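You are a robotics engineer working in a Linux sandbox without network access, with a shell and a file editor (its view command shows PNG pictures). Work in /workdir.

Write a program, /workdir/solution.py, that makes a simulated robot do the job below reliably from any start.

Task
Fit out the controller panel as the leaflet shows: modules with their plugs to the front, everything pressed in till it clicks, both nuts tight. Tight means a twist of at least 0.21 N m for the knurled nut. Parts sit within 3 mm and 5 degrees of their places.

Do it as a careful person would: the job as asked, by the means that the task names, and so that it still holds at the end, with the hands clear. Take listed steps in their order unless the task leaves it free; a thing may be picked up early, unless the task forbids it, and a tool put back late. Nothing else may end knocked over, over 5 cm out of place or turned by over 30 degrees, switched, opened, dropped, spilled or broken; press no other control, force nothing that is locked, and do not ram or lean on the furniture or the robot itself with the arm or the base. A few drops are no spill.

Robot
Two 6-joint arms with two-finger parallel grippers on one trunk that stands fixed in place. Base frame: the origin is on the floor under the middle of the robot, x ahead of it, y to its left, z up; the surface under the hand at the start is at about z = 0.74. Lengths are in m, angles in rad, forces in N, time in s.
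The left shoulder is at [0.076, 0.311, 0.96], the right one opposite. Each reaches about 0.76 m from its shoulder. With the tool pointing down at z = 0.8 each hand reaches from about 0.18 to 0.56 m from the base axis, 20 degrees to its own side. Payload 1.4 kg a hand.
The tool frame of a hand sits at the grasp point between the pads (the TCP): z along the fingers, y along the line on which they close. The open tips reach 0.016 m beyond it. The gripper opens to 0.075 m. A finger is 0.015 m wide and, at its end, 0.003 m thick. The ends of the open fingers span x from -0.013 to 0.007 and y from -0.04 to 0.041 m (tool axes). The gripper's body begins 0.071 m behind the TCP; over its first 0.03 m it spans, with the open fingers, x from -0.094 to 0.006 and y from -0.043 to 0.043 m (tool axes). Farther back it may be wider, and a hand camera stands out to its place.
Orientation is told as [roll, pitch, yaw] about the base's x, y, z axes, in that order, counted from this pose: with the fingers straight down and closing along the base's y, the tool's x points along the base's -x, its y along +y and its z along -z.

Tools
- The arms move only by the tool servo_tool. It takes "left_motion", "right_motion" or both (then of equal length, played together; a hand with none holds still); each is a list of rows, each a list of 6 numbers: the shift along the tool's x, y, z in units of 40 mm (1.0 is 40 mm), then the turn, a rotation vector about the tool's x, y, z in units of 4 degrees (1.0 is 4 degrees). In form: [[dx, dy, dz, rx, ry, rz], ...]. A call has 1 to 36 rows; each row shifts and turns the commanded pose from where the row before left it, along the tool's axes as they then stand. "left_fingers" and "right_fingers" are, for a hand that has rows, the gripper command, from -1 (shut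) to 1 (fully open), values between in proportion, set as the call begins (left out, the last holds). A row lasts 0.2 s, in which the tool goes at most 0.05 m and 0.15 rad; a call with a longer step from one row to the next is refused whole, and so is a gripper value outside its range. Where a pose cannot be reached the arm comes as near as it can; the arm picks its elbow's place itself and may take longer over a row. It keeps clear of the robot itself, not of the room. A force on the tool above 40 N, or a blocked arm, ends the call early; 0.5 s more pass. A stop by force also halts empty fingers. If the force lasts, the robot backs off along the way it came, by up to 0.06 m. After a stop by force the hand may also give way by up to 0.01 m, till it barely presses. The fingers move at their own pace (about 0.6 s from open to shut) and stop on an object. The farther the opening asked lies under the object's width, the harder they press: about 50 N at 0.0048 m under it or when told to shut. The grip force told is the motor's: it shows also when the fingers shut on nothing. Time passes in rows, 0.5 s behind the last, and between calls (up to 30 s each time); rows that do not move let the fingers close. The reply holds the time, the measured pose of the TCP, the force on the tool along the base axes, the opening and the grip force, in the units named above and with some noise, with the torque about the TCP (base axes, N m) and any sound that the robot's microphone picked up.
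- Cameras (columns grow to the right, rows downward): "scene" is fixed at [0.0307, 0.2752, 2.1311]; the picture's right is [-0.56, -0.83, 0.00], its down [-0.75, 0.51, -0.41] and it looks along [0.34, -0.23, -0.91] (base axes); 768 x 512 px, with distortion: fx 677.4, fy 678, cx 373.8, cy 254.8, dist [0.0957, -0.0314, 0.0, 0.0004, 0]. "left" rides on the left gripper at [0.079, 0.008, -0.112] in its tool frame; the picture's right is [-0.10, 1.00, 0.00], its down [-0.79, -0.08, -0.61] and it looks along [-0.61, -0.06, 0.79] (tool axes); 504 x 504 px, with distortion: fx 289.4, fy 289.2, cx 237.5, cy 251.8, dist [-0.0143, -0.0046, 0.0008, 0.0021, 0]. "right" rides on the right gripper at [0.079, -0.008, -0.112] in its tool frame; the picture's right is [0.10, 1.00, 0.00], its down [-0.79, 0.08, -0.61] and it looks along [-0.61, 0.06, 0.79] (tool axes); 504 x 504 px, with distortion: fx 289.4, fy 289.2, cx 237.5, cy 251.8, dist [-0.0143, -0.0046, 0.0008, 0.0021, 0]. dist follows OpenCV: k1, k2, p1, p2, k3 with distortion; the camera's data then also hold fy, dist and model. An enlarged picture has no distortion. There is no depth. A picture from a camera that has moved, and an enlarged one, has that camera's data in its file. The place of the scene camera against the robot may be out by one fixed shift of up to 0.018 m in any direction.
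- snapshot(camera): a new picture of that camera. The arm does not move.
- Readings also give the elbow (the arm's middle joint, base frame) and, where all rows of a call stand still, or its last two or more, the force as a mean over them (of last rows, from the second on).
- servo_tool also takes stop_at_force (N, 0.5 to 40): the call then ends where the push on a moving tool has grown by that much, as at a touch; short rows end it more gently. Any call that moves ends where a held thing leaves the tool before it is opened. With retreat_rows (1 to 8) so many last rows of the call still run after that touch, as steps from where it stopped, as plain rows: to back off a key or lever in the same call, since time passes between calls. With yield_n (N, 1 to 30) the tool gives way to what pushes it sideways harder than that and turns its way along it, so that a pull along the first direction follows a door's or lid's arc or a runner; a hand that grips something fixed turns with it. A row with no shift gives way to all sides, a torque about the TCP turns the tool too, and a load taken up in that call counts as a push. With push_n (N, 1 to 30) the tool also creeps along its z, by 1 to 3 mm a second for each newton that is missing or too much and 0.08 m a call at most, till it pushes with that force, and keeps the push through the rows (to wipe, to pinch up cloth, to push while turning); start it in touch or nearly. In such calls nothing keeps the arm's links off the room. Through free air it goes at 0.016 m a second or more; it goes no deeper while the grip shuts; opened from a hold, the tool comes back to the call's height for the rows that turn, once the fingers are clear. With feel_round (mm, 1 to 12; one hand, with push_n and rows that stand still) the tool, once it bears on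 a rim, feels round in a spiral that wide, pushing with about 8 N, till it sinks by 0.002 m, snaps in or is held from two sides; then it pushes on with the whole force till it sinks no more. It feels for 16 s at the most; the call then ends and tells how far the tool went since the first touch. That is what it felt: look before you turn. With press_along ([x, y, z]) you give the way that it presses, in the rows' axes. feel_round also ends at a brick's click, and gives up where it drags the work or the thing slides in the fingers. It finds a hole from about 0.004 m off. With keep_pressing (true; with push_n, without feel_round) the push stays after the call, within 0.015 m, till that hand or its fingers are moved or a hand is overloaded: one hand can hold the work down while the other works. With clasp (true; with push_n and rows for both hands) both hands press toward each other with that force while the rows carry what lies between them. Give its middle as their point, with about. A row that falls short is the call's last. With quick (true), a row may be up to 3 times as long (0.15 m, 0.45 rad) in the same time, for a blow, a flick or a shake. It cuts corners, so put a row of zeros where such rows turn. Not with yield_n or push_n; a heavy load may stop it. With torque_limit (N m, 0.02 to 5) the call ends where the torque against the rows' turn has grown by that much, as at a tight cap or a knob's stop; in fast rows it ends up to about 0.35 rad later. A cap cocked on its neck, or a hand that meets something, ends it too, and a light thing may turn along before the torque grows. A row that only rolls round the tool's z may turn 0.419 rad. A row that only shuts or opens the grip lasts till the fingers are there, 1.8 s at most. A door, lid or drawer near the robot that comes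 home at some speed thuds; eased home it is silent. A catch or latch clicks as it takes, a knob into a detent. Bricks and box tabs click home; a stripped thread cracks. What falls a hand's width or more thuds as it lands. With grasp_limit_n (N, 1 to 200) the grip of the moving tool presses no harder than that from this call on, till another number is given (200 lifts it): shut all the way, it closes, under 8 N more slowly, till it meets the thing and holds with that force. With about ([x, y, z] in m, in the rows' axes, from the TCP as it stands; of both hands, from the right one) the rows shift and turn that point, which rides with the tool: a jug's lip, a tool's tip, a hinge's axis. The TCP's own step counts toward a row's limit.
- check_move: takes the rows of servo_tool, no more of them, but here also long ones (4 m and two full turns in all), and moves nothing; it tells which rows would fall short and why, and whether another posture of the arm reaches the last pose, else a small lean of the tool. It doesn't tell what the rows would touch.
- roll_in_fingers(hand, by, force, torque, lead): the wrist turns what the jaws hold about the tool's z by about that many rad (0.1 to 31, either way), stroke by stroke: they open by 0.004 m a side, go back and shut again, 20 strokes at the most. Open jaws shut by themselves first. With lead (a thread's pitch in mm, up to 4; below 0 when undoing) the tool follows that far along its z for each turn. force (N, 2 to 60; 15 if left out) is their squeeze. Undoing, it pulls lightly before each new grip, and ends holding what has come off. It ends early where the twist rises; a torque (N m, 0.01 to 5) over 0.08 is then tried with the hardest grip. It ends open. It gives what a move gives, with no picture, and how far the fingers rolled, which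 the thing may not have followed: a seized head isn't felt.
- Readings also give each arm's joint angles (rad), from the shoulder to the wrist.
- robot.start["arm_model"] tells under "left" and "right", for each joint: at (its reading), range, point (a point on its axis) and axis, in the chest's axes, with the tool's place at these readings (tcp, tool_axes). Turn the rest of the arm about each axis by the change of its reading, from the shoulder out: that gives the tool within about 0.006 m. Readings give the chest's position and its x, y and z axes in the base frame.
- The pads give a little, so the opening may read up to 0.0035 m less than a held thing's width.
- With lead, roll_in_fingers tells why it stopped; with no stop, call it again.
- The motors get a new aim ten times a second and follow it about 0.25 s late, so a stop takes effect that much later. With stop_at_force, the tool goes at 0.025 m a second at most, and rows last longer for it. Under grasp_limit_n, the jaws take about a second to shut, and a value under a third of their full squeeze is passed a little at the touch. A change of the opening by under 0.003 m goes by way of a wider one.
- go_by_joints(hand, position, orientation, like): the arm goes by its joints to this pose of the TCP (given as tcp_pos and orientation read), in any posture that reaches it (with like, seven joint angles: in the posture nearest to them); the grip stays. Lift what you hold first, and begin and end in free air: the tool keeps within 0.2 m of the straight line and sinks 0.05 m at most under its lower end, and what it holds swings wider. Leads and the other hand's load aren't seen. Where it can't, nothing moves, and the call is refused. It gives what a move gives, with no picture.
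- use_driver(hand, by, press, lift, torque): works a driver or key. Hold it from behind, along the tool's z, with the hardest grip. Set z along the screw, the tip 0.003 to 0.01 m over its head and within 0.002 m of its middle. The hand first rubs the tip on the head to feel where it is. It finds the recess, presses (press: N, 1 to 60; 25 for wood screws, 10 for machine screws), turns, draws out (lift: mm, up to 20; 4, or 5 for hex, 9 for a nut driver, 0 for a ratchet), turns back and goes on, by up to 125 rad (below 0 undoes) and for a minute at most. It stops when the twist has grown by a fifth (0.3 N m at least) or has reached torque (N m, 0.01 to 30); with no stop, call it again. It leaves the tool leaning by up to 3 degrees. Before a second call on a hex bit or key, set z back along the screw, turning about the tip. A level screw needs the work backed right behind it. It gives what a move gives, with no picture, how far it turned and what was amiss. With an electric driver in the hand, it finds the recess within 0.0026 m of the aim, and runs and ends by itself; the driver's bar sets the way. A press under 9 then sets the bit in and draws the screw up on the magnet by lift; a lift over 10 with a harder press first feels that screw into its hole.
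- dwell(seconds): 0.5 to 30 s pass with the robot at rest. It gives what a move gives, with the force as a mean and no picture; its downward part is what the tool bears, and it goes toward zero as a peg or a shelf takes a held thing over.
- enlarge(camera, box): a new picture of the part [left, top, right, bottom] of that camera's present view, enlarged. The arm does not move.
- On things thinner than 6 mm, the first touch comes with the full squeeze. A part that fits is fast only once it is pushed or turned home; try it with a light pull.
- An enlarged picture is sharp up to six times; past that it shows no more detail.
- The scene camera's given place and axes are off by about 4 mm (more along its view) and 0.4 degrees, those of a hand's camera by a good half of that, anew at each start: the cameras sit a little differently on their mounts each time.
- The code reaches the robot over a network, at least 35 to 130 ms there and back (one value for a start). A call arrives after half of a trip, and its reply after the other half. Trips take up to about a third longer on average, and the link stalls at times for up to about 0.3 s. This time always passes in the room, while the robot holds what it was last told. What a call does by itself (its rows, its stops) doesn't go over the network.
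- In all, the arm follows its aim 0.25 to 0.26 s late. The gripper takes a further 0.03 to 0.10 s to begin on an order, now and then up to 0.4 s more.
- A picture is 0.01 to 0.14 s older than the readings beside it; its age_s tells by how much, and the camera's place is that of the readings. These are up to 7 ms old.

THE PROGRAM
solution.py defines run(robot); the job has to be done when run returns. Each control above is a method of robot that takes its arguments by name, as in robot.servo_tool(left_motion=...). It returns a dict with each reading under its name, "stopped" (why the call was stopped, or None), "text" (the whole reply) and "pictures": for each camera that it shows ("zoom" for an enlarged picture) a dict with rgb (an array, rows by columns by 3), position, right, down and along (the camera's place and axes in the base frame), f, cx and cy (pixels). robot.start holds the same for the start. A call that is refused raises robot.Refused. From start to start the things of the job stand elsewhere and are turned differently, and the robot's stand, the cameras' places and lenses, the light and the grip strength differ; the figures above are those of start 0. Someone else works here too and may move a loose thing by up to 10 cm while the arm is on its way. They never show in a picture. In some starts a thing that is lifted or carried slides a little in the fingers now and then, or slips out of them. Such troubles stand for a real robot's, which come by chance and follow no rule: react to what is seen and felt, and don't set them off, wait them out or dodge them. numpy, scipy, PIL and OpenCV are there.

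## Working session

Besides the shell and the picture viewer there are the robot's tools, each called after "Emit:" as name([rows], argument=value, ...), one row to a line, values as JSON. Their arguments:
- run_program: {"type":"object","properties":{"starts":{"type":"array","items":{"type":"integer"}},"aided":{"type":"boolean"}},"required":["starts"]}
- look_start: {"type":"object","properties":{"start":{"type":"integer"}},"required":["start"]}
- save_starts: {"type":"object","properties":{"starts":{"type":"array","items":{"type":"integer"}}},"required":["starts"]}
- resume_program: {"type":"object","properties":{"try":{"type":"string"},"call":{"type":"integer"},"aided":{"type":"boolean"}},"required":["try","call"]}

Start 0 reads:
t: 0.0
left_tcp_pos: [0.2596, 0.469, 0.9846]
left_orientation: [0.011, 0.002, 0.009]
left_wrist_force: [0.1, -0.3, -0.3]
left_wrist_torque: [-0.03, -0.03, 0.02]
left_opening: 0.0749
left_finger_force: 0.0
left_joint angles: [-0.602, 0.089, 0.0, 1.716, 1.333, 1.581, -0.595]
left_elbow: [0.096, 0.3249, 1.223]
right_tcp_pos: [0.2669, -0.4595, 0.9877]
right_orientation: [-0.014, 0.005, -0.005]
right_wrist_force: [1.2, -0.6, -0.1]
right_wrist_torque: [-0.02, -0.01, 0.0]
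right_opening: 0.0749
right_finger_force: 0.1
right_joint angles: [-0.559, 0.094, 0.0, 1.696, 1.349, 1.585, -0.553]
right_elbow: [0.0978, -0.324, 1.2229]
chest position: [-0.0001, 0.0, 0.96]
chest axes: [[1.0, -0.0004, 0.0], [0.0004, 1.0, 0.0], [0.0, 0.0, 1.0]]
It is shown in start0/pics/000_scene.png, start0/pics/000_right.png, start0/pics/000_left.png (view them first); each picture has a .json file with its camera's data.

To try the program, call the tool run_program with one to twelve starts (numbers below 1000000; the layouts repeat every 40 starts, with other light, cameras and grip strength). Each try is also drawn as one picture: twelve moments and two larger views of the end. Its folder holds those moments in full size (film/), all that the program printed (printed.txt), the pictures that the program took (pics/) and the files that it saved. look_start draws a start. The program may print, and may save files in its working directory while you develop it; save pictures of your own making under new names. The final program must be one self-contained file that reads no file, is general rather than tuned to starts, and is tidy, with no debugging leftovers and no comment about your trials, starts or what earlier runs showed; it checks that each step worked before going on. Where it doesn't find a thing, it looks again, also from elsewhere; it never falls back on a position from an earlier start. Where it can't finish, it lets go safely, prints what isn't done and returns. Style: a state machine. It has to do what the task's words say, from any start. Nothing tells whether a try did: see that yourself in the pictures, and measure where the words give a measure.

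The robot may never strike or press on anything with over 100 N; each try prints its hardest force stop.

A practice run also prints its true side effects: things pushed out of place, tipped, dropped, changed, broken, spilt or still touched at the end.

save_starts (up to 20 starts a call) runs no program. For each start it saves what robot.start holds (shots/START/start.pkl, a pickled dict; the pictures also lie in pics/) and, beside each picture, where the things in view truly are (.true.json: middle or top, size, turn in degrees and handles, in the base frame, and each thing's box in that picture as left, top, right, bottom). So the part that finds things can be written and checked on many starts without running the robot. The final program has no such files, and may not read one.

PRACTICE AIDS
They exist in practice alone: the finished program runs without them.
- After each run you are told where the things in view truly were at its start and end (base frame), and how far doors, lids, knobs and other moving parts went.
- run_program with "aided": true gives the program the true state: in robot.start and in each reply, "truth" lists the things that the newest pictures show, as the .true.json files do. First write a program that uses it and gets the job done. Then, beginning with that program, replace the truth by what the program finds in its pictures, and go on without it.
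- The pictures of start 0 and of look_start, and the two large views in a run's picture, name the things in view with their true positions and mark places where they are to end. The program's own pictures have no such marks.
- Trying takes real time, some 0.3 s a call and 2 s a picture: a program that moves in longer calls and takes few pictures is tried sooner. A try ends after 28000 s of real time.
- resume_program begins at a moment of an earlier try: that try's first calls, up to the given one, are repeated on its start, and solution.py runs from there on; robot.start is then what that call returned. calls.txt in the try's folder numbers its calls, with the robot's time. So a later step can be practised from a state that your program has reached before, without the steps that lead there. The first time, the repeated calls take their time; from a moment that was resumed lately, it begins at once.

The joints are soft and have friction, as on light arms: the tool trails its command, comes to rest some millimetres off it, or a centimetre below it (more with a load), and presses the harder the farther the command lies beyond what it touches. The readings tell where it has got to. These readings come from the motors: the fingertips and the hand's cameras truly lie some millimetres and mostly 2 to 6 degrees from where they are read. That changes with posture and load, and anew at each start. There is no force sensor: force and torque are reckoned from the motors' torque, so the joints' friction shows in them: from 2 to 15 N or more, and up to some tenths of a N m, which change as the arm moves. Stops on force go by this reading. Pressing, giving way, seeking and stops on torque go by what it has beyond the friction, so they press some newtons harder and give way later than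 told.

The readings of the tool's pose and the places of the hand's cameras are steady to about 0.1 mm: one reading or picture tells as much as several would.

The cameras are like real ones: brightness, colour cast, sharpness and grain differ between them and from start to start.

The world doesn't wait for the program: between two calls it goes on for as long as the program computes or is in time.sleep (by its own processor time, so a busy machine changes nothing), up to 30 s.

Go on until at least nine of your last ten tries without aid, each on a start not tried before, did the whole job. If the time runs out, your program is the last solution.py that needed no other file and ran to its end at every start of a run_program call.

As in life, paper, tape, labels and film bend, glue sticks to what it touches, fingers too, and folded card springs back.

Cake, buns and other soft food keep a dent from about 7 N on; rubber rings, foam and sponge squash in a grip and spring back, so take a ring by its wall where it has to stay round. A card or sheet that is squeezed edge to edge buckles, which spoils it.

```bash
cd /workdir; ls -laR . | head -60; nproc; free -g; python3 -V; python3 -c "import cv2, scipy, numpy; print(cv2.__version__, scipy.__version__, numpy.__version__)"; cat start0/pics/*.json
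```

```text
.:
total 16
drwxr-xr-x  4 agent agent 4096 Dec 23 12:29 .
drwxr-xr-x 22 root  root  4096 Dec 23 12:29 ..
drwxr-xr-x  2 agent agent 4096 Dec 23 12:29 pics
drwxr-xr-x  3 agent agent 4096 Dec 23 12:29 start0

./pics:
total 8
drwxr-xr-x 2 agent agent 4096 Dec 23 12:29 .
drwxr-xr-x 4 agent agent 4096 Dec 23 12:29 ..

./start0:
total 12
drwxr-xr-x 3 agent agent 4096 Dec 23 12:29 .
drwxr-xr-x 4 agent agent 4096 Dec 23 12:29 ..
drwxr-xr-x 2 agent agent 4096 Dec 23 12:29 pics

./start0/pics:
total 1276
drwxr-xr-x 2 agent agent   4096 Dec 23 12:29 .
drwxr-xr-x 3 agent agent   4096 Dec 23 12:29 ..
-rw-r--r-- 1 agent agent    275 Jan  1  1970 000_left.json
-rw-r--r-- 1 agent agent 352915 Jan  1  1970 000_left.png
-rw-r--r-- 1 agent agent    277 Jan  1  1970 000_right.json
-rw-r--r-- 1 agent agent 315415 Jan  1  1970 000_right.png
-rw-r--r-- 1 agent agent    274 Jan  1  1970 000_scene.json
-rw-r--r-- 1 agent agent 608583 Jan  1  1970 000_scene.png
2
               total        used        free      shared  buff/cache   available
Mem:               3           0           3           0           0           3
Swap:              0           0           0
Python 3.13.15
4.12.0 1.16.1 2.3.5
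{"position": [0.1811, 0.4753, 1.0964], "right": [0.088, 0.996, 0.0091], "down": [0.7883, -0.0752, 0.6106], "along": [0.609, -0.0465, -0.7918], "f": 289.4, "cx": 237.5, "cy": 251.8, "fy": 289.2, "dist": [-0.0143, -0.0046, 0.0008, 0.0021, 0], "model": "radial", "age_s": 0.109}{"position": [0.188, -0.4655, 1.0999], "right": [-0.0945, 0.9954, -0.0145], "down": [0.7898, 0.0838, 0.6077], "along": [0.6061, 0.046, -0.7941], "f": 289.4, "cx": 237.5, "cy": 251.8, "fy": 289.2, "dist": [-0.0143, -0.0046, 0.0008, 0.0021, 0], "model": "radial", "age_s": 0.116}{"position": [0.0307, 0.2752, 2.1311], "right": [-0.5619, -0.8272, 0.0], "down": [-0.7531, 0.5115, -0.4138], "along": [0.3423, -0.2325, -0.9104], "f": 677.4, "cx": 373.8, "cy": 254.8, "fy": 678.0, "dist": [0.0957, -0.0314, 0.0, 0.0004, 0], "model": "radial", "age_s": 0.135}
```

View /workdir/start0/pics/000_scene.png

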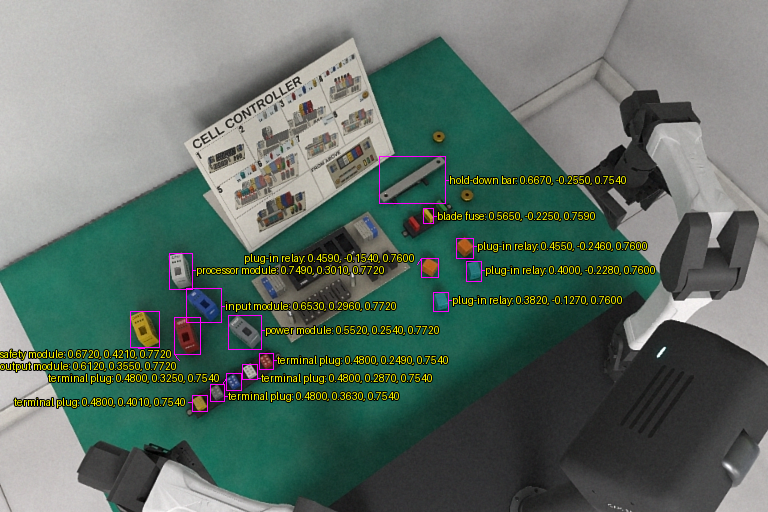

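View /workdir/start0/pics/000_right.png

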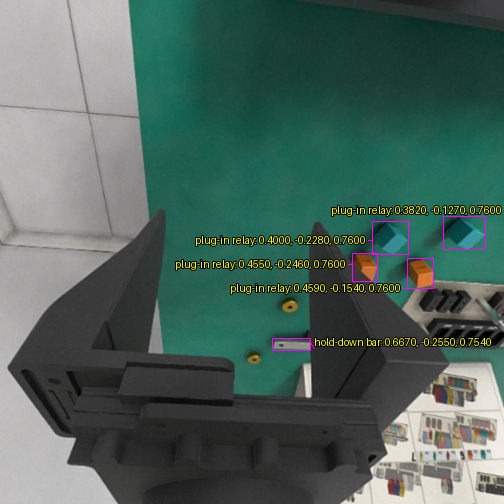

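View /workdir/start0/pics/000_left.png

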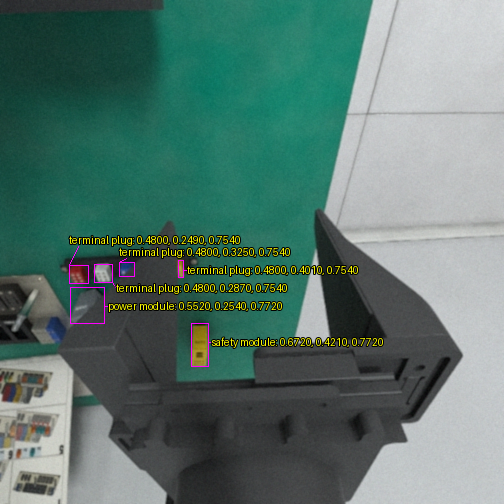

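```bash
cd /workdir; cat > solution.py <<'EOF'
import numpy as np, pickle
def run(robot):
    s = robot.start
    for k, v in s.items():
        if k != 'pictures':
            print(k, ':', v)
    print({k: {kk: (vv if kk != 'rgb' else vv.shape) for kk, vv in v.items()} for k, v in s['pictures'].items()})
    print(dir(robot))
    for box in ([180, 30, 400, 255], [180,110,300,190], [270,60,390,140],[200,170,320,250],[290,120,410,200],[270, 200, 420, 350], [120, 240, 300, 430], [370, 120, 500, 320]):
        r = robot.enlarge(camera='scene', box=box)
        print(r['text'])
        print({k: {kk: (vv if kk != 'rgb' else vv.shape) for kk, vv in v.items()} for k, v in r['pictures'].items()})
EOF
```

```text
(no output)
```

Emit:
run_program(starts=[0], aided=true)

```text
start 0: the program ran to its end; ended at 1 s after 8 calls; force stops 0; side effects: none; picture: runs/001_start0/film.png
truly, at the start (base frame, m): hold-down bar middle [0.667, -0.255, 0.754], turned -88.0 degrees; power module middle [0.552, 0.254, 0.772], turned -73.0 degrees; processor module middle [0.749, 0.301, 0.772], turned -110.0 degrees; safety module middle [0.672, 0.421, 0.772], turned -97.0 degrees; input module middle [0.653, 0.296, 0.772], turned -75.0 degrees; output module middle [0.612, 0.355, 0.772], turned -103.0 degrees; terminal plug middle [0.48, 0.363, 0.754], turned -90.0 degrees; terminal plug middle [0.48, 0.287, 0.754], turned -90.0 degrees; terminal plug middle [0.48, 0.401, 0.754], turned -90.0 degrees; terminal plug middle [0.48, 0.325, 0.754], turned -90.0 degrees; terminal plug middle [0.48, 0.249, 0.754], turned -90.0 degrees; plug-in relay middle [0.459, -0.154, 0.76], turned -67.0 degrees; plug-in relay middle [0.382, -0.127, 0.76], turned -108.0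 degrees; plug-in relay middle [0.455, -0.246, 0.76], turned -84.0 degrees; plug-in relay middle [0.4, -0.228, 0.76], turned -112.0 degrees; blade fuse middle [0.565, -0.225, 0.759], turned -90.0 degrees
truly, at the end (base frame, m): hold-down bar middle [0.667, -0.255, 0.754], turned -88.0 degrees; power module middle [0.552, 0.254, 0.772], turned -73.0 degrees; processor module middle [0.749, 0.301, 0.772], turned -110.0 degrees; safety module middle [0.672, 0.421, 0.772], turned -97.0 degrees; input module middle [0.653, 0.296, 0.772], turned -75.0 degrees; output module middle [0.612, 0.355, 0.772], turned -103.0 degrees; terminal plug middle [0.48, 0.363, 0.754], turned -90.0 degrees; terminal plug middle [0.48, 0.287, 0.754], turned -90.0 degrees; terminal plug middle [0.48, 0.401, 0.754], turned -90.0 degrees; terminal plug middle [0.48, 0.325, 0.754], turned -90.0 degrees; terminal plug middle [0.48, 0.249, 0.754], turned -90.0 degrees; plug-in relay middle [0.459, -0.154, 0.76], turned -67.0 degrees; plug-in relay middle [0.382, -0.127, 0.76], turned -108.0 degrees; plug-in relay middle [0.455, -0.246, 0.76], turned -84.0 degrees; plug-in relay middle [0.4, -0.228, 0.76], turned -112.0 degrees; blade fuse middle [0.565, -0.225, 0.759], turned -90.0 degrees
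times; it has an f, cx and cy of its own
{'zoom': {'position': array([0.0307, 0.2752, 2.1311]), 'right': array([-0.5619, -0.8272,  0.    ]), 'down': array([-0.7531,  0.5115, -0.4138]), 'along': array([ 0.3423, -0.2325, -0.9104]), 'f': 1558.6, 'cx': 575.1, 'cy': 511.5, 'age_s': 0.112, 'rgb': (512, 768, 3)}}
6.43 times; it has an f, cx and cy of its own
{'zoom': {'position': array([0.0307, 0.2752, 2.1311]), 'right': array([-0.5619, -0.8272,  0.    ]), 'down': array([-0.7531,  0.5115, -0.4138]), 'along': array([ 0.3423, -0.2325, -0.9104]), 'f': 4354.5, 'cx': 1237.9, 'cy': 925.0, 'age_s': 0.118, 'rgb': (512, 768, 3)}}
6.43 times; it has an f, cx and cy of its own
{'zoom': {'position': array([0.0307, 0.2752, 2.1311]), 'right': array([-0.5619, -0.8272,  0.    ]), 'down': array([-0.7531,  0.5115, -0.4138]), 'along': array([ 0.3423, -0.2325, -0.9104]), 'f': 4354.5, 'cx': 663.8, 'cy': 1243.8, 'age_s': 0.135, 'rgb': (512, 768, 3)}}
6.42 times; it has an f, cx and cy of its own
{'zoom': {'position': array([0.0307, 0.2752, 2.1311]), 'right': array([-0.5619, -0.8272,  0.    ]), 'down': array([-0.7531,  0.5115, -0.4138]), 'along': array([ 0.3423, -0.2325, -0.9104]), 'f': 4350.1, 'cx': 1111.3, 'cy': 542.8, 'age_s': 0.131, 'rgb': (512, 768, 3)}}
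6.41 times; it has an f, cx and cy of its own
{'zoom': {'position': array([0.0307, 0.2752, 2.1311]), 'right': array([-0.5619, -0.8272,  0.    ]), 'down': array([-0.7531,  0.5115, -0.4138]), 'along': array([ 0.3423, -0.2325, -0.9104]), 'f': 4342.8, 'cx': 536.2, 'cy': 861.0, 'age_s': 0.124, 'rgb': (512, 768, 3)}}
3.42 times; it has an f, cx and cy of its own
{'zoom': {'position': array([0.0307, 0.2752, 2.1311]), 'right': array([-0.5619, -0.8272,  0.    ]), 'down': array([-0.7531,  0.5115, -0.4138]), 'along': array([ 0.3423, -0.2325, -0.9104]), 'f': 2317.1, 'cx': 482.1, 'cy': 187.1, 'age_s': 0.107, 'rgb': (512, 768, 3)}}
2.72 times; it has an f, cx and cy of its own
{'zoom': {'position': array([0.0307, 0.2752, 2.1311]), 'right': array([-0.5619, -0.8272,  0.    ]), 'down': array([-0.7531,  0.5115, -0.4138]), 'along': array([ 0.3423, -0.2325, -0.9104]), 'f': 1839.5, 'cx': 824.0, 'cy': 39.9, 'age_s': 0.124, 'rgb': (512, 768, 3)}}
2.57 times; it has an f, cx and cy of its own
{'zoom': {'position': array([0.0307, 0.2752, 2.1311]), 'right': array([-0.5619, -0.8272,  0.    ]), 'down': array([-0.7531,  0.5115, -0.4138]), 'along': array([ 0.3423, -0.2325, -0.9104]), 'f': 1740.4, 'cx': 227.3, 'cy': 344.7, 'age_s': 0.13, 'rgb': (512, 768, 3)}}
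```

Emit:
save_starts(starts=[0,1,2,3,4,5,6,7,8,9,10,11,12,13,14,15,16,17,18,19])

```text
shots/0: start.pkl, pics/000_scene.true.json, pics/000_right.true.json, pics/000_left.true.json
shots/1: start.pkl, pics/000_scene.true.json, pics/000_right.true.json, pics/000_left.true.json
shots/2: start.pkl, pics/000_scene.true.json, pics/000_right.true.json, pics/000_left.true.json
shots/3: start.pkl, pics/000_scene.true.json, pics/000_right.true.json, pics/000_left.true.json
shots/4: start.pkl, pics/000_scene.true.json, pics/000_right.true.json, pics/000_left.true.json
shots/5: start.pkl, pics/000_scene.true.json, pics/000_right.true.json, pics/000_left.true.json
shots/6: start.pkl, pics/000_scene.true.json, pics/000_right.true.json, pics/000_left.true.json
shots/7: start.pkl, pics/000_scene.true.json, pics/000_right.true.json, pics/000_left.true.json
shots/8: start.pkl, pics/000_scene.true.json, pics/000_right.true.json, pics/000_left.true.json
shots/9: start.pkl, pics/000_scene.true.json, pics/000_right.true.json, pics/000_left.true.json
shots/10: start.pkl, pics/000_scene.true.json, pics/000_right.true.json, pics/000_left.true.json
shots/11: start.pkl, pics/000_scene.true.json, pics/000_right.true.json, pics/000_left.true.json
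shots/12: start.pkl, pics/000_scene.true.json, pics/000_right.true.json, pics/000_left.true.json
shots/13: start.pkl, pics/000_scene.true.json, pics/000_right.true.json, pics/000_left.true.json
shots/14: start.pkl, pics/000_scene.true.json, pics/000_right.true.json, pics/000_left.true.json
shots/15: start.pkl, pics/000_scene.true.json, pics/000_right.true.json, pics/000_left.true.json
shots/16: start.pkl, pics/000_scene.true.json, pics/000_right.true.json, pics/000_left.true.json
shots/17: start.pkl, pics/000_scene.true.json, pics/000_right.true.json, pics/000_left.true.json
shots/18: start.pkl, pics/000_scene.true.json, pics/000_right.true.json, pics/000_left.true.json
shots/19: start.pkl, pics/000_scene.true.json, pics/000_right.true.json, pics/000_left.true.json
```

```bash
cd /workdir; ls -R runs/001_start0; head -c 6000 runs/001_start0/printed.txt; cat shots/0/pics/000_scene.true.json
```

```text
runs/001_start0:
calls.txt
film
film.png
pics
printed.txt
solution.py

runs/001_start0/film:
00_0s.png
01_0s.png
02_0s.png
03_0s.png
04_0s.png
05_0s.png
06_1s.png
07_1s.png
08_1s.png
09_1s.png
10_1s.png
11_1s.png

runs/001_start0/pics:
000_left.json
000_left.png
000_right.json
000_right.png
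000_scene.json
000_scene.png
001_zoom.json
001_zoom.png
002_zoom.json
002_zoom.png
003_zoom.json
003_zoom.png
004_zoom.json
004_zoom.png
005_zoom.json
005_zoom.png
006_zoom.json
006_zoom.png
007_zoom.json
007_zoom.png
008_zoom.json
008_zoom.png
stopped : None
text : t: 0.0
left_tcp_pos: [0.2596, 0.469, 0.9846]
left_orientation: [0.011, 0.002, 0.009]
left_wrist_force: [0.1, -0.3, -0.3]
left_wrist_torque: [-0.03, -0.03, 0.02]
left_opening: 0.0749
left_finger_force: 0.0
left_joint angles: [-0.602, 0.089, 0.0, 1.716, 1.333, 1.581, -0.595]
left_elbow: [0.096, 0.3249, 1.223]
right_tcp_pos: [0.2669, -0.4595, 0.9877]
right_orientation: [-0.014, 0.005, -0.005]
right_wrist_force: [1.2, -0.6, -0.1]
right_wrist_torque: [-0.02, -0.01, 0.0]
right_opening: 0.0749
right_finger_force: 0.1
right_joint angles: [-0.559, 0.094, 0.0, 1.696, 1.349, 1.585, -0.553]
right_elbow: [0.0978, -0.324, 1.2229]
chest position: [-0.0001, 0.0, 0.96]
chest axes: [[1.0, -0.0004, 0.0], [0.0004, 1.0, 0.0], [0.0, 0.0, 1.0]]
t : 0.0
left_tcp_pos : [0.2596, 0.469, 0.9846]
left_orientation : [0.011, 0.002, 0.009]
left_wrist_force : [0.1, -0.3, -0.3]
left_wrist_torque : [-0.03, -0.03, 0.02]
left_opening : 0.0749
left_finger_force : 0.0
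left_joint angles : [-0.602, 0.089, 0.0, 1.716, 1.333, 1.581, -0.595]
left_elbow : [0.096, 0.3249, 1.223]
right_tcp_pos : [0.2669, -0.4595, 0.9877]
right_orientation : [-0.014, 0.005, -0.005]
right_wrist_force : [1.2, -0.6, -0.1]
right_wrist_torque : [-0.02, -0.01, 0.0]
right_opening : 0.0749
right_finger_force : 0.1
right_joint angles : [-0.559, 0.094, 0.0, 1.696, 1.349, 1.585, -0.553]
right_elbow : [0.0978, -0.324, 1.2229]
chest position : [-0.0001, 0.0, 0.96]
chest axes : [[1.0, -0.0004, 0.0], [0.0004, 1.0, 0.0], [0.0, 0.0, 1.0]]
truth : [{'name': 'hold-down bar', 'centre': [0.667, -0.255, 0.754], 'size': [0.182, 0.022, 0.008], 'yaw': -88.0, 'tilt': 0, 'foot_top_z': [0.75, 0.758]}, {'name': 'power module', 'centre': [0.552, 0.254, 0.772], 'size': [0.028, 0.056, 0.064], 'yaw': -73.0, 'tilt': 0, 'foot_top_z': [0.74, 0.804]}, {'name': 'processor module', 'centre': [0.749, 0.301, 0.772], 'size': [0.028, 0.056, 0.064], 'yaw': -110.0, 'tilt': 0, 'foot_top_z': [0.74, 0.804]}, {'name': 'safety module', 'centre': [0.672, 0.421, 0.772], 'size': [0.028, 0.056, 0.064], 'yaw': -97.0, 'tilt': 0, 'foot_top_z': [0.74, 0.804]}, {'name': 'input module', 'centre': [0.653, 0.296, 0.772], 'size': [0.028, 0.056, 0.064], 'yaw': -75.0, 'tilt': 0, 'foot_top_z': [0.74, 0.804]}, {'name': 'output module', 'centre': [0.612, 0.355, 0.772], 'size': [0.028, 0.056, 0.064], 'yaw': -103.0, 'tilt': 0, 'foot_top_z': [0.74, 0.804]}, {'name': 'terminal plug', 'centre': [0.48, 0.363, 0.754], 'size': [0.018, 0.024, 0.022], 'yaw': -90.0, 'tilt': 0, 'foot_top_z': [0.743, 0.765]}, {'name': 'terminal plug', 'centre': [0.48, 0.287, 0.754], 'size': [0.018, 0.024, 0.022], 'yaw': -90.0, 'tilt': 0, 'foot_top_z': [0.743, 0.765]}, {'name': 'terminal plug', 'centre': [0.48, 0.401, 0.754], 'size': [0.018, 0.024, 0.022],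 'yaw': -90.0, 'tilt': 0, 'foot_top_z': [0.743, 0.765]}, {'name': 'terminal plug', 'centre': [0.48, 0.325, 0.754], 'size': [0.018, 0.024, 0.022], 'yaw': -90.0, 'tilt': 0, 'foot_top_z': [0.743, 0.765]}, {'name': 'terminal plug', 'centre': [0.48, 0.249, 0.754], 'size': [0.018, 0.024, 0.022], 'yaw': -90.0, 'tilt': 0, 'foot_top_z': [0.743, 0.765]}, {'name': 'plug-in relay', 'centre': [0.459, -0.154, 0.76], 'size': [0.022, 0.028, 0.04], 'yaw': -67.0, 'tilt': 0, 'foot_top_z': [0.74, 0.779]}, {'name': 'plug-in relay', 'centre': [0.382, -0.127, 0.76], 'size': [0.022, 0.028, 0.04], 'yaw': -108.0, 'tilt': 0, 'foot_top_z': [0.74, 0.779]}, {'name': 'plug-in relay', 'centre': [0.455, -0.246, 0.76], 'size': [0.022, 0.028, 0.04], 'yaw': -84.0, 'tilt': 0, 'foot_top_z': [0.74, 0.779]}, {'name': 'plug-in relay', 'centre': [0.4, -0.228, 0.76], 'size': [0.022, 0.028, 0.04], 'yaw': -112.0, 'tilt': 0, 'foot_top_z': [0.74, 0.779]}, {'name': 'blade fuse', 'centre': [0.565, -0.225, 0.759], 'size': [0.009, 0.029, 0.032], 'yaw': -90.0, 'tilt': 0, 'foot_top_z': [0.743, 0.775]}]
arm_model : {'left': {'at': [-0.60284, 0.08884, 0.0, 1.71514, 1.33343, 1.58057, -0.59446], 'range': [[-2.58309, 3.01942], [-1.53589, 2.05949], [0.0, 0.0], [0.03491, 3.05433], [-1.53589, 1.53589], [0.03491, 3.10669], [-2.05949, 2.05949]], 'point': [[0.06, 0.3, -0.0409], [0.0765, 0.3113, 0.0], [0.0765, 0.3113, 0.0], [0.0958, 0.3246, 0.263], [0.3035, 0.4676, 0.2648], [0.3363, 0.4902, 0.1909], [0.3037, 0.4682, 0.1555]], 'axis': [[0.0, 0.0, -1.0], [-0.567, 0.8237, 0.0], [0.0, 0.0, 0.0], [-0.567, 0.8237, 0.0], [-0.567, 0.8237, 0.0], [0.8237, 0.567, 0.0043], [0.002, -0.0105, 0.9999]], 'slides': [False, False, False, False, False, False, False], 'tcp': [0.2594, 0.4692, 0.0245], 'tool_axes': [[-1.0, -0.0085, 0.0019], [-0.0084, 0.9999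, 0.0106], [-0.002, 0.0105, -0.9999]]}, 'right': {'at': [-0.55816, 0.09372, 0.0, 1.69681, 1.34827, 1.58493, -0.55397], 'range': [[-2.58309, 3.01942], [-1.53589, 2.05949], [0.0, 0.0], [0.03491, 3.05433], [-1.53589, 1.53589], [0.03491, 3.10669], [-2.05949, 2.05949]], 'point': [[0.06, -0.3, -0.0409], [0.077, -0.3106, 0.0], [0.077, -0.3106, 0.0], [0.0979, -0.3237, 0.2628], [0.3118, -0.4572, 0.268], [0.3455, -0.4783, 0.1941], [0.3118, -0.4578, 0.1587]], 'axis': [[0.0, 0.0, 1.0], [0.5296, 0.8482, 0.0], [0.0, 0.0, 0.0], [0.5296, 0.8482, 0.0], [0.5296, 0.8482, 0.0], [-0.8482, 0.5296, -0.0027], [-0.0053, -0.0134, -0.9999]], 'slides': [False, False, False, False, False, False, False], 'tcp': [0.2671, -0.4594, 0.0279], 'tool_axes': [[-1.0, 0.0043, 0.0052], [0.0042, 0.9999, -0.0135], [-0.0053, -0.0134, -0.9999]]}}
{'scene': {'position': array([0.0307, 0.2752, 2.1311]), 'right': array([-0.5619, -0.8272,  0.    ]), 'down': array([-0.7531,  0.5115, -0.4138]), 'along': array([ 0.3423, -0.2325, -0.9104]), 'f': 677.4, 'cx': 373.8, 'cy': 254.8, 'fy': 678.0, 'dist': array([ 0.0957, -0.0314,  0.    ,  0.0004,  0.    ]), 'model': 'radial', 'age_s': 0.135, 'rgb': (512, 768, 3)}, 'right': {'position': array([ 0.188 , -0.4655,  1.0999]), 'right': array([-0.0945,  0.9954, -0.0145]), 'down': array([0.7898, 0.0838, 0.6077]), 'along': array([ 0.6061,  0.046 , -0.7941]), 'f': 289.4, 'cx': 237.5, 'cy': 251.8, 'fy': 289.2, 'dist': array([-0.{"time_s": 0.0, "things": [{"name": "hold-down bar", "centre": [0.667, -0.255, 0.754], "size": [0.182, 0.022, 0.008], "yaw": -88.0, "tilt": 0, "foot_top_z": [0.75, 0.758], "box": [379, 156, 445, 203]}, {"name": "power module", "centre": [0.552, 0.254, 0.772], "size": [0.028, 0.056, 0.064], "yaw": -73.0, "tilt": 0, "foot_top_z": [0.74, 0.804], "box": [228, 315, 261,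 349]}, {"name": "processor module", "centre": [0.749, 0.301, 0.772], "size": [0.028, 0.056, 0.064], "yaw": -110.0, "tilt": 0, "foot_top_z": [0.74, 0.804], "box": [169, 253, 192, 289]}, {"name": "safety module", "centre": [0.672, 0.421, 0.772], "size": [0.028, 0.056, 0.064], "yaw": -97.0, "tilt": 0, "foot_top_z": [0.74, 0.804], "box": [130, 311, 159, 347]}, {"name": "input module", "centre": [0.653, 0.296, 0.772], "size": [0.028, 0.056, 0.064], "yaw": -75.0, "tilt": 0, "foot_top_z": [0.74, 0.804], "box": [186, 288, 221, 322]}, {"name": "output module", "centre": [0.612, 0.355, 0.772], "size": [0.028, 0.056, 0.064], "yaw": -103.0, "tilt": 0, "foot_top_z": [0.74, 0.804], "box": [174, 317, 200, 354]}, {"name": "terminal plug", "centre": [0.48, 0.363, 0.754], "size": [0.018, 0.024, 0.022], "yaw": -90.0, "tilt": 0, "foot_top_z": [0.743, 0.765], "box": [210, 384, 224, 401]}, {"name": "terminal plug", "centre": [0.48, 0.287, 0.754], "size": [0.018, 0.024, 0.022], "yaw": -90.0, "tilt": 0, "foot_top_z": [0.743, 0.765], "box": [242, 364, 257, 379]}, {"name": "terminal plug", "centre": [0.48, 0.401, 0.754], "size": [0.018, 0.024, 0.022], "yaw": -90.0, "tilt": 0, "foot_top_z": [0.743, 0.765], "box": [192, 395, 207, 411]}, {"name": "terminal plug", "centre": [0.48, 0.325, 0.754], "size": [0.018, 0.024, 0.022], "yaw": -90.0, "tilt": 0, "foot_top_z": [0.743, 0.765], "box": [226, 373, 241, 390]}, {"name": "terminal plug", "centre": [0.48, 0.249, 0.754], "size": [0.018, 0.024, 0.022], "yaw": -90.0, "tilt": 0, "foot_top_z": [0.743, 0.765], "box": [259, 353, 273, 369]}, {"name": "plug-in relay", "centre": [0.459, -0.154, 0.76], "size": [0.022, 0.028, 0.04], "yaw": -67.0, "tilt": 0, "foot_top_z": [0.74, 0.779], "box": [421, 258, 438, 277]}, {"name": "plug-in relay", "centre": [0.382, -0.127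, 0.76], "size": [0.022, 0.028, 0.04], "yaw": -108.0, "tilt": 0, "foot_top_z": [0.74, 0.779], "box": [433, 292, 448, 311]}, {"name": "plug-in relay", "centre": [0.455, -0.246, 0.76], "size": [0.022, 0.028, 0.04], "yaw": -84.0, "tilt": 0, "foot_top_z": [0.74, 0.779], "box": [456, 238, 473, 258]}, {"name": "plug-in relay", "centre": [0.4, -0.228, 0.76], "size": [0.022, 0.028, 0.04], "yaw": -112.0, "tilt": 0, "foot_top_z": [0.74, 0.779], "box": [466, 261, 481, 281]}, {"name": "blade fuse", "centre": [0.565, -0.225, 0.759], "size": [0.009, 0.029, 0.032], "yaw": -90.0, "tilt": 0, "foot_top_z": [0.743, 0.775], "box": [423, 208, 433, 223]}]}
```

View /workdir/runs/001_start0/pics/001_zoom.png

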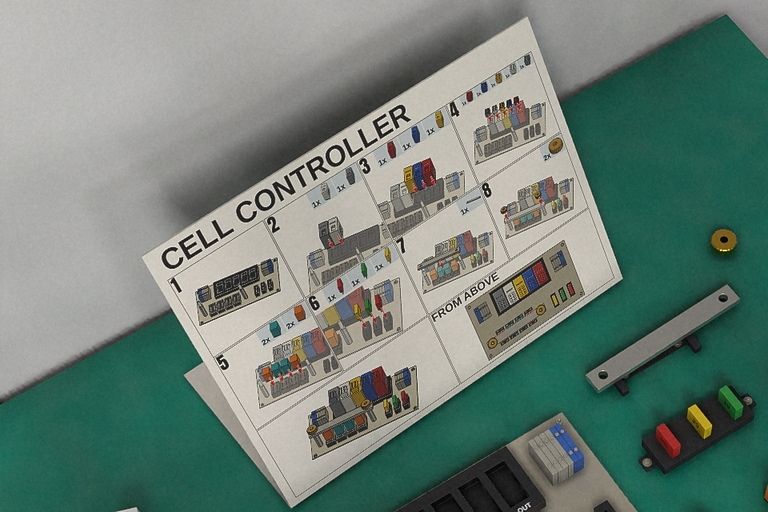

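View /workdir/runs/001_start0/pics/002_zoom.png

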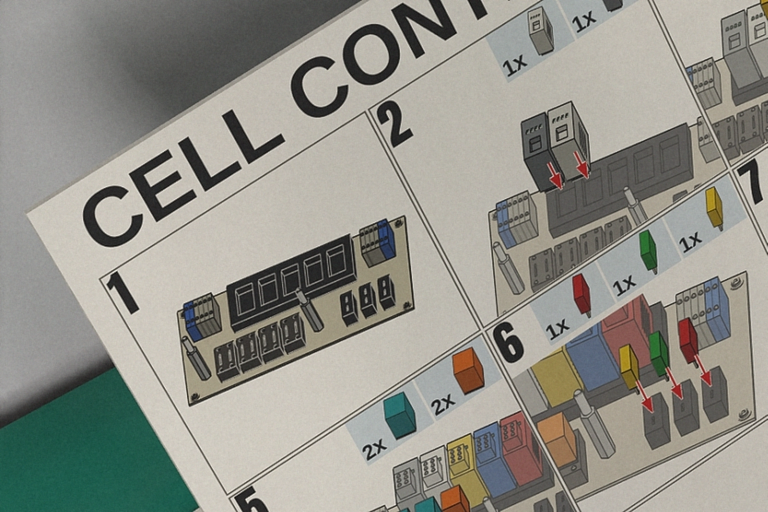

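View /workdir/runs/001_start0/pics/003_zoom.png

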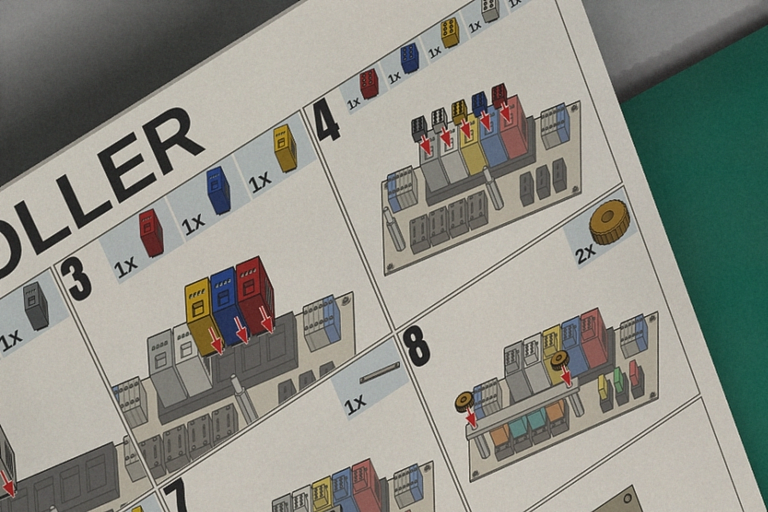

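View /workdir/runs/001_start0/pics/004_zoom.png

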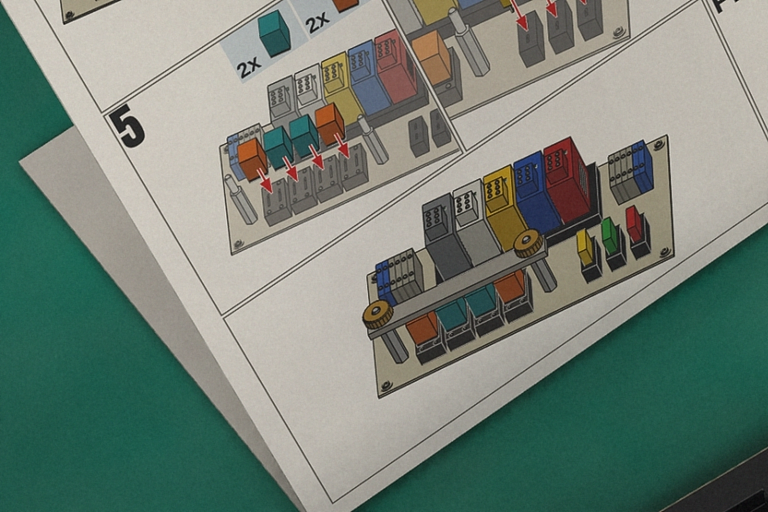

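View /workdir/runs/001_start0/pics/005_zoom.png

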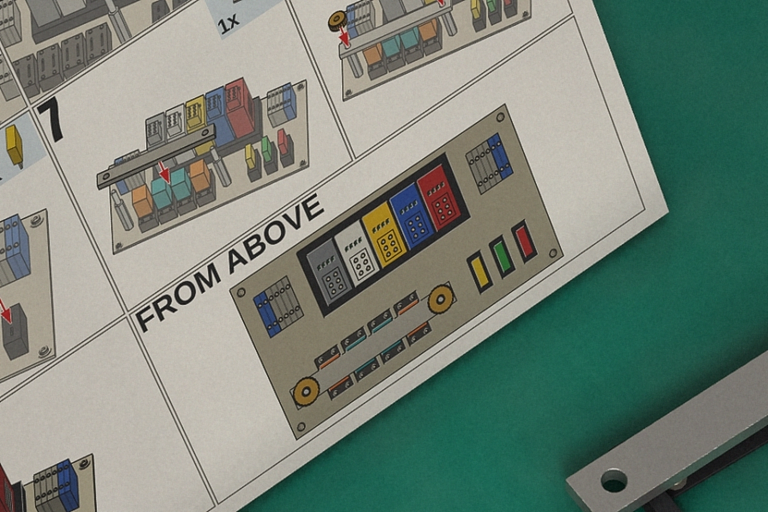

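View /workdir/runs/001_start0/pics/006_zoom.png

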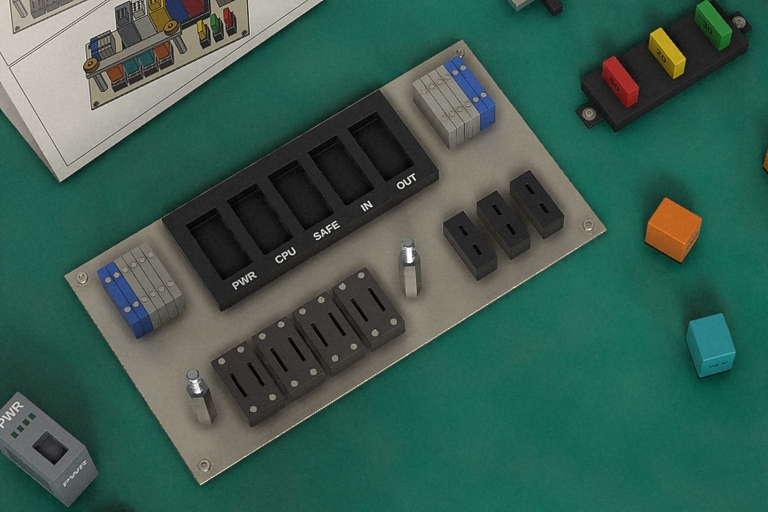

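View /workdir/runs/001_start0/pics/007_zoom.png

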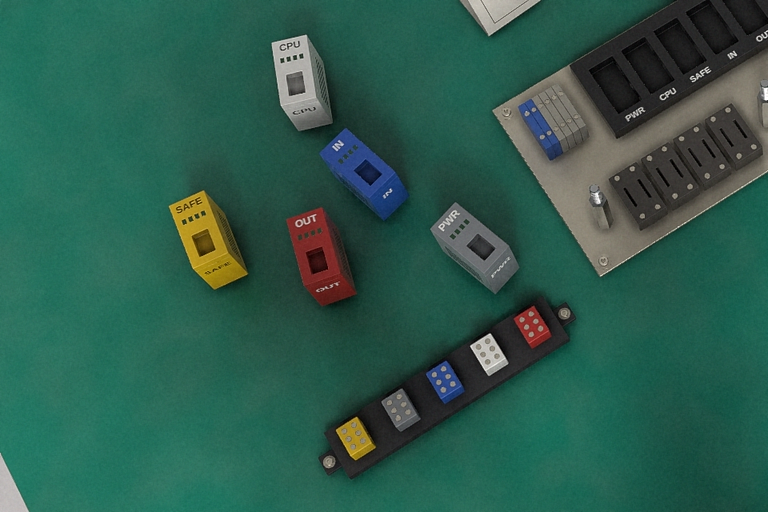

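View /workdir/runs/001_start0/pics/008_zoom.png

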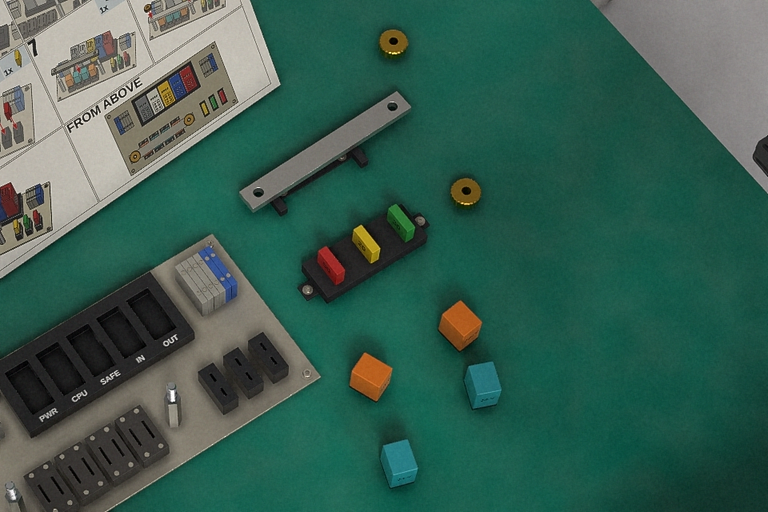

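```bash
cd /workdir; mkdir -p v; cat > mont.py <<'EOF'
import cv2, numpy as np, sys
def mont(ims, cols, out, scale=1):
    ims=[cv2.imread(i) if isinstance(i,str) else i for i in ims]
    h=max(i.shape[0] for i in ims); w=max(i.shape[1] for i in ims)
    rows=(len(ims)+cols-1)//cols
    M=np.zeros((rows*h,cols*w,3),np.uint8)
    for k,i in enumerate(ims):
        M[(k//cols)*h:(k//cols)*h+i.shape[0],(k%cols)*w:(k%cols)*w+i.shape[1]]=i
    if scale!=1: M=cv2.resize(M,None,fx=scale,fy=scale,interpolation=cv2.INTER_AREA if scale<1 else cv2.INTER_CUBIC)
    cv2.imwrite(out,M)
if __name__=='__main__':
    mont(sys.argv[4:],int(sys.argv[2]),sys.argv[1],float(sys.argv[3]))
EOF
python3 - <<'EOF'
import pickle, cv2
from mont import mont
ims=[]
for s in range(20):
    d=pickle.load(open(f'shots/{s}/start.pkl','rb'))
    im=d['pictures']['scene']['rgb'][:,:,::-1].copy()
    cv2.putText(im,str(s),(10,30),0,1,(0,0,255),2)
    ims.append(im)
    p=d['pictures']['scene']
    print(s,p['position'],p['along'],p['f'],d['chest position'],d['left_tcp_pos'],d['right_tcp_pos'])
mont(ims[1:7],2,'v/m1.png');mont(ims[7:13],2,'v/m2.png');mont(ims[13:19],2,'v/m3.png')
EOF
```

```text
0 [0.0307 0.2752 2.1311] [ 0.3423 -0.2325 -0.9104] 677.4 [-0.0001, 0.0, 0.96] [0.2596, 0.469, 0.9846] [0.2669, -0.4595, 0.9877]
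1 [0.0615 0.8863 1.78  ] [ 0.2905 -0.6494 -0.7028] 677.4 [0.0001, 0.0001, 0.9601] [0.2616, 0.4697, 0.9891] [0.2678, -0.4605, 0.9883]
2 [ 0.2545 -0.5245  1.6951] [ 0.2169  0.5375 -0.8149] 526.5 [0.0, 0.0002, 0.9598] [0.2644, 0.464, 0.9872] [0.2641, -0.4654, 0.9886]
3 [0.2145 0.0134 1.8436] [ 0.2649 -0.022  -0.964 ] 546.5 [0.0001, 0.0001, 0.9599] [0.2671, 0.4628, 0.9883] [0.2596, -0.465, 0.9875]
4 [0.3161 0.5757 1.6531] [ 0.1602 -0.5401 -0.8262] 514.1 [0.0002, -0.0001, 0.9599] [0.2669, 0.4632, 0.9891] [0.3105, -0.1354, 0.994]
5 [0.2686 0.6819 1.5719] [ 0.1886 -0.6414 -0.7436] 537.1 [-0.0, 0.0001, 0.96] [0.2617, 0.4611, 1.015] [0.316, -0.1077, 0.9898]
6 [ 0.0708 -0.489   1.6395] [ 0.3936  0.5546 -0.7331] 669.0 [0.0002, -0.0001, 0.9599] [0.2608, 0.4677, 0.988] [0.2654, -0.4606, 0.9881]
7 [ 0.276  -0.2013  1.8475] [ 0.192   0.2565 -0.9473] 585.8 [-0.0001, -0.0001, 0.9602] [0.2669, 0.4601, 0.9891] [0.2617, -0.4687, 0.988]
8 [0.3165 0.712  1.5427] [ 0.2093 -0.658  -0.7234] 537.1 [0.0002, -0.0, 0.96] [0.2632, 0.4635, 0.9887] [0.2644, -0.4661, 1.0166]
9 [0.1974 0.1722 1.8273] [ 0.2708 -0.1133 -0.956 ] 526.3 [0.0001, 0.0001, 0.96] [0.2667, 0.4582, 0.9876] [0.261, -0.4682, 0.9879]
10 [0.117  0.8942 1.8165] [ 0.2697 -0.6389 -0.7205] 677.4 [0.0001, 0.0, 0.96] [0.2613, 0.4662, 0.9919] [0.2642, -0.4578, 0.9869]
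11 [0.1326 0.9152 1.7886] [ 0.2824 -0.6451 -0.71  ] 677.4 [0.0002, -0.0001, 0.9601] [0.2659, 0.4618, 0.9882] [0.2599, -0.4654, 0.9879]
12 [ 0.3328 -0.6984  1.4596] [ 0.2098  0.7208 -0.6606] 509.1 [0.0001, -0.0, 0.9598] [0.2607, 0.4645, 0.9899] [0.3068, -0.1276, 0.9891]
13 [0.1785 0.0387 1.8306] [ 0.2678 -0.0692 -0.961 ] 560.5 [0.0001, -0.0001, 0.9598] [0.2677, 0.4623, 0.9876] [0.2588, -0.4661, 0.9883]
14 [ 0.2329 -0.5054  1.6965] [ 0.2427  0.5125 -0.8237] 520.2 [0.0, -0.0002, 0.9599] [0.2629, 0.4614, 0.988] [0.2634, -0.4657, 0.9877]
15 [0.0621 0.2636 2.142 ] [ 0.3116 -0.2303 -0.9219] 677.4 [-0.0, 0.0001, 0.9599] [0.2646, 0.4589, 1.0246] [0.2591, -0.4652, 0.9885]
16 [ 0.2724 -0.0146  1.8644] [ 0.1899  0.0379 -0.9811] 562.3 [0.0002, -0.0001, 0.96] [0.2646, 0.4657, 0.988] [0.2639, -0.4645, 0.9871]
17 [0.2678 0.778  1.4493] [ 0.2978 -0.716  -0.6314] 566.0 [-0.0001, 0.0, 0.96] [0.2666, 0.4624, 1.0197] [0.262, -0.4679, 0.9872]
18 [ 0.1345 -0.4932  1.6674] [ 0.35    0.5224 -0.7776] 615.7 [-0.0, -0.0, 0.96] [0.2649, 0.4645, 0.9882] [0.2643, -0.4656, 0.9876]
19 [ 3.0300e-01 -7.0000e-04  1.8694e+00] [ 0.1262  0.0686 -0.9896] 562.7 [-0.0001, 0.0, 0.9599] [0.2648, 0.4636, 0.9875] [0.2644, -0.4667, 0.9878]
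```

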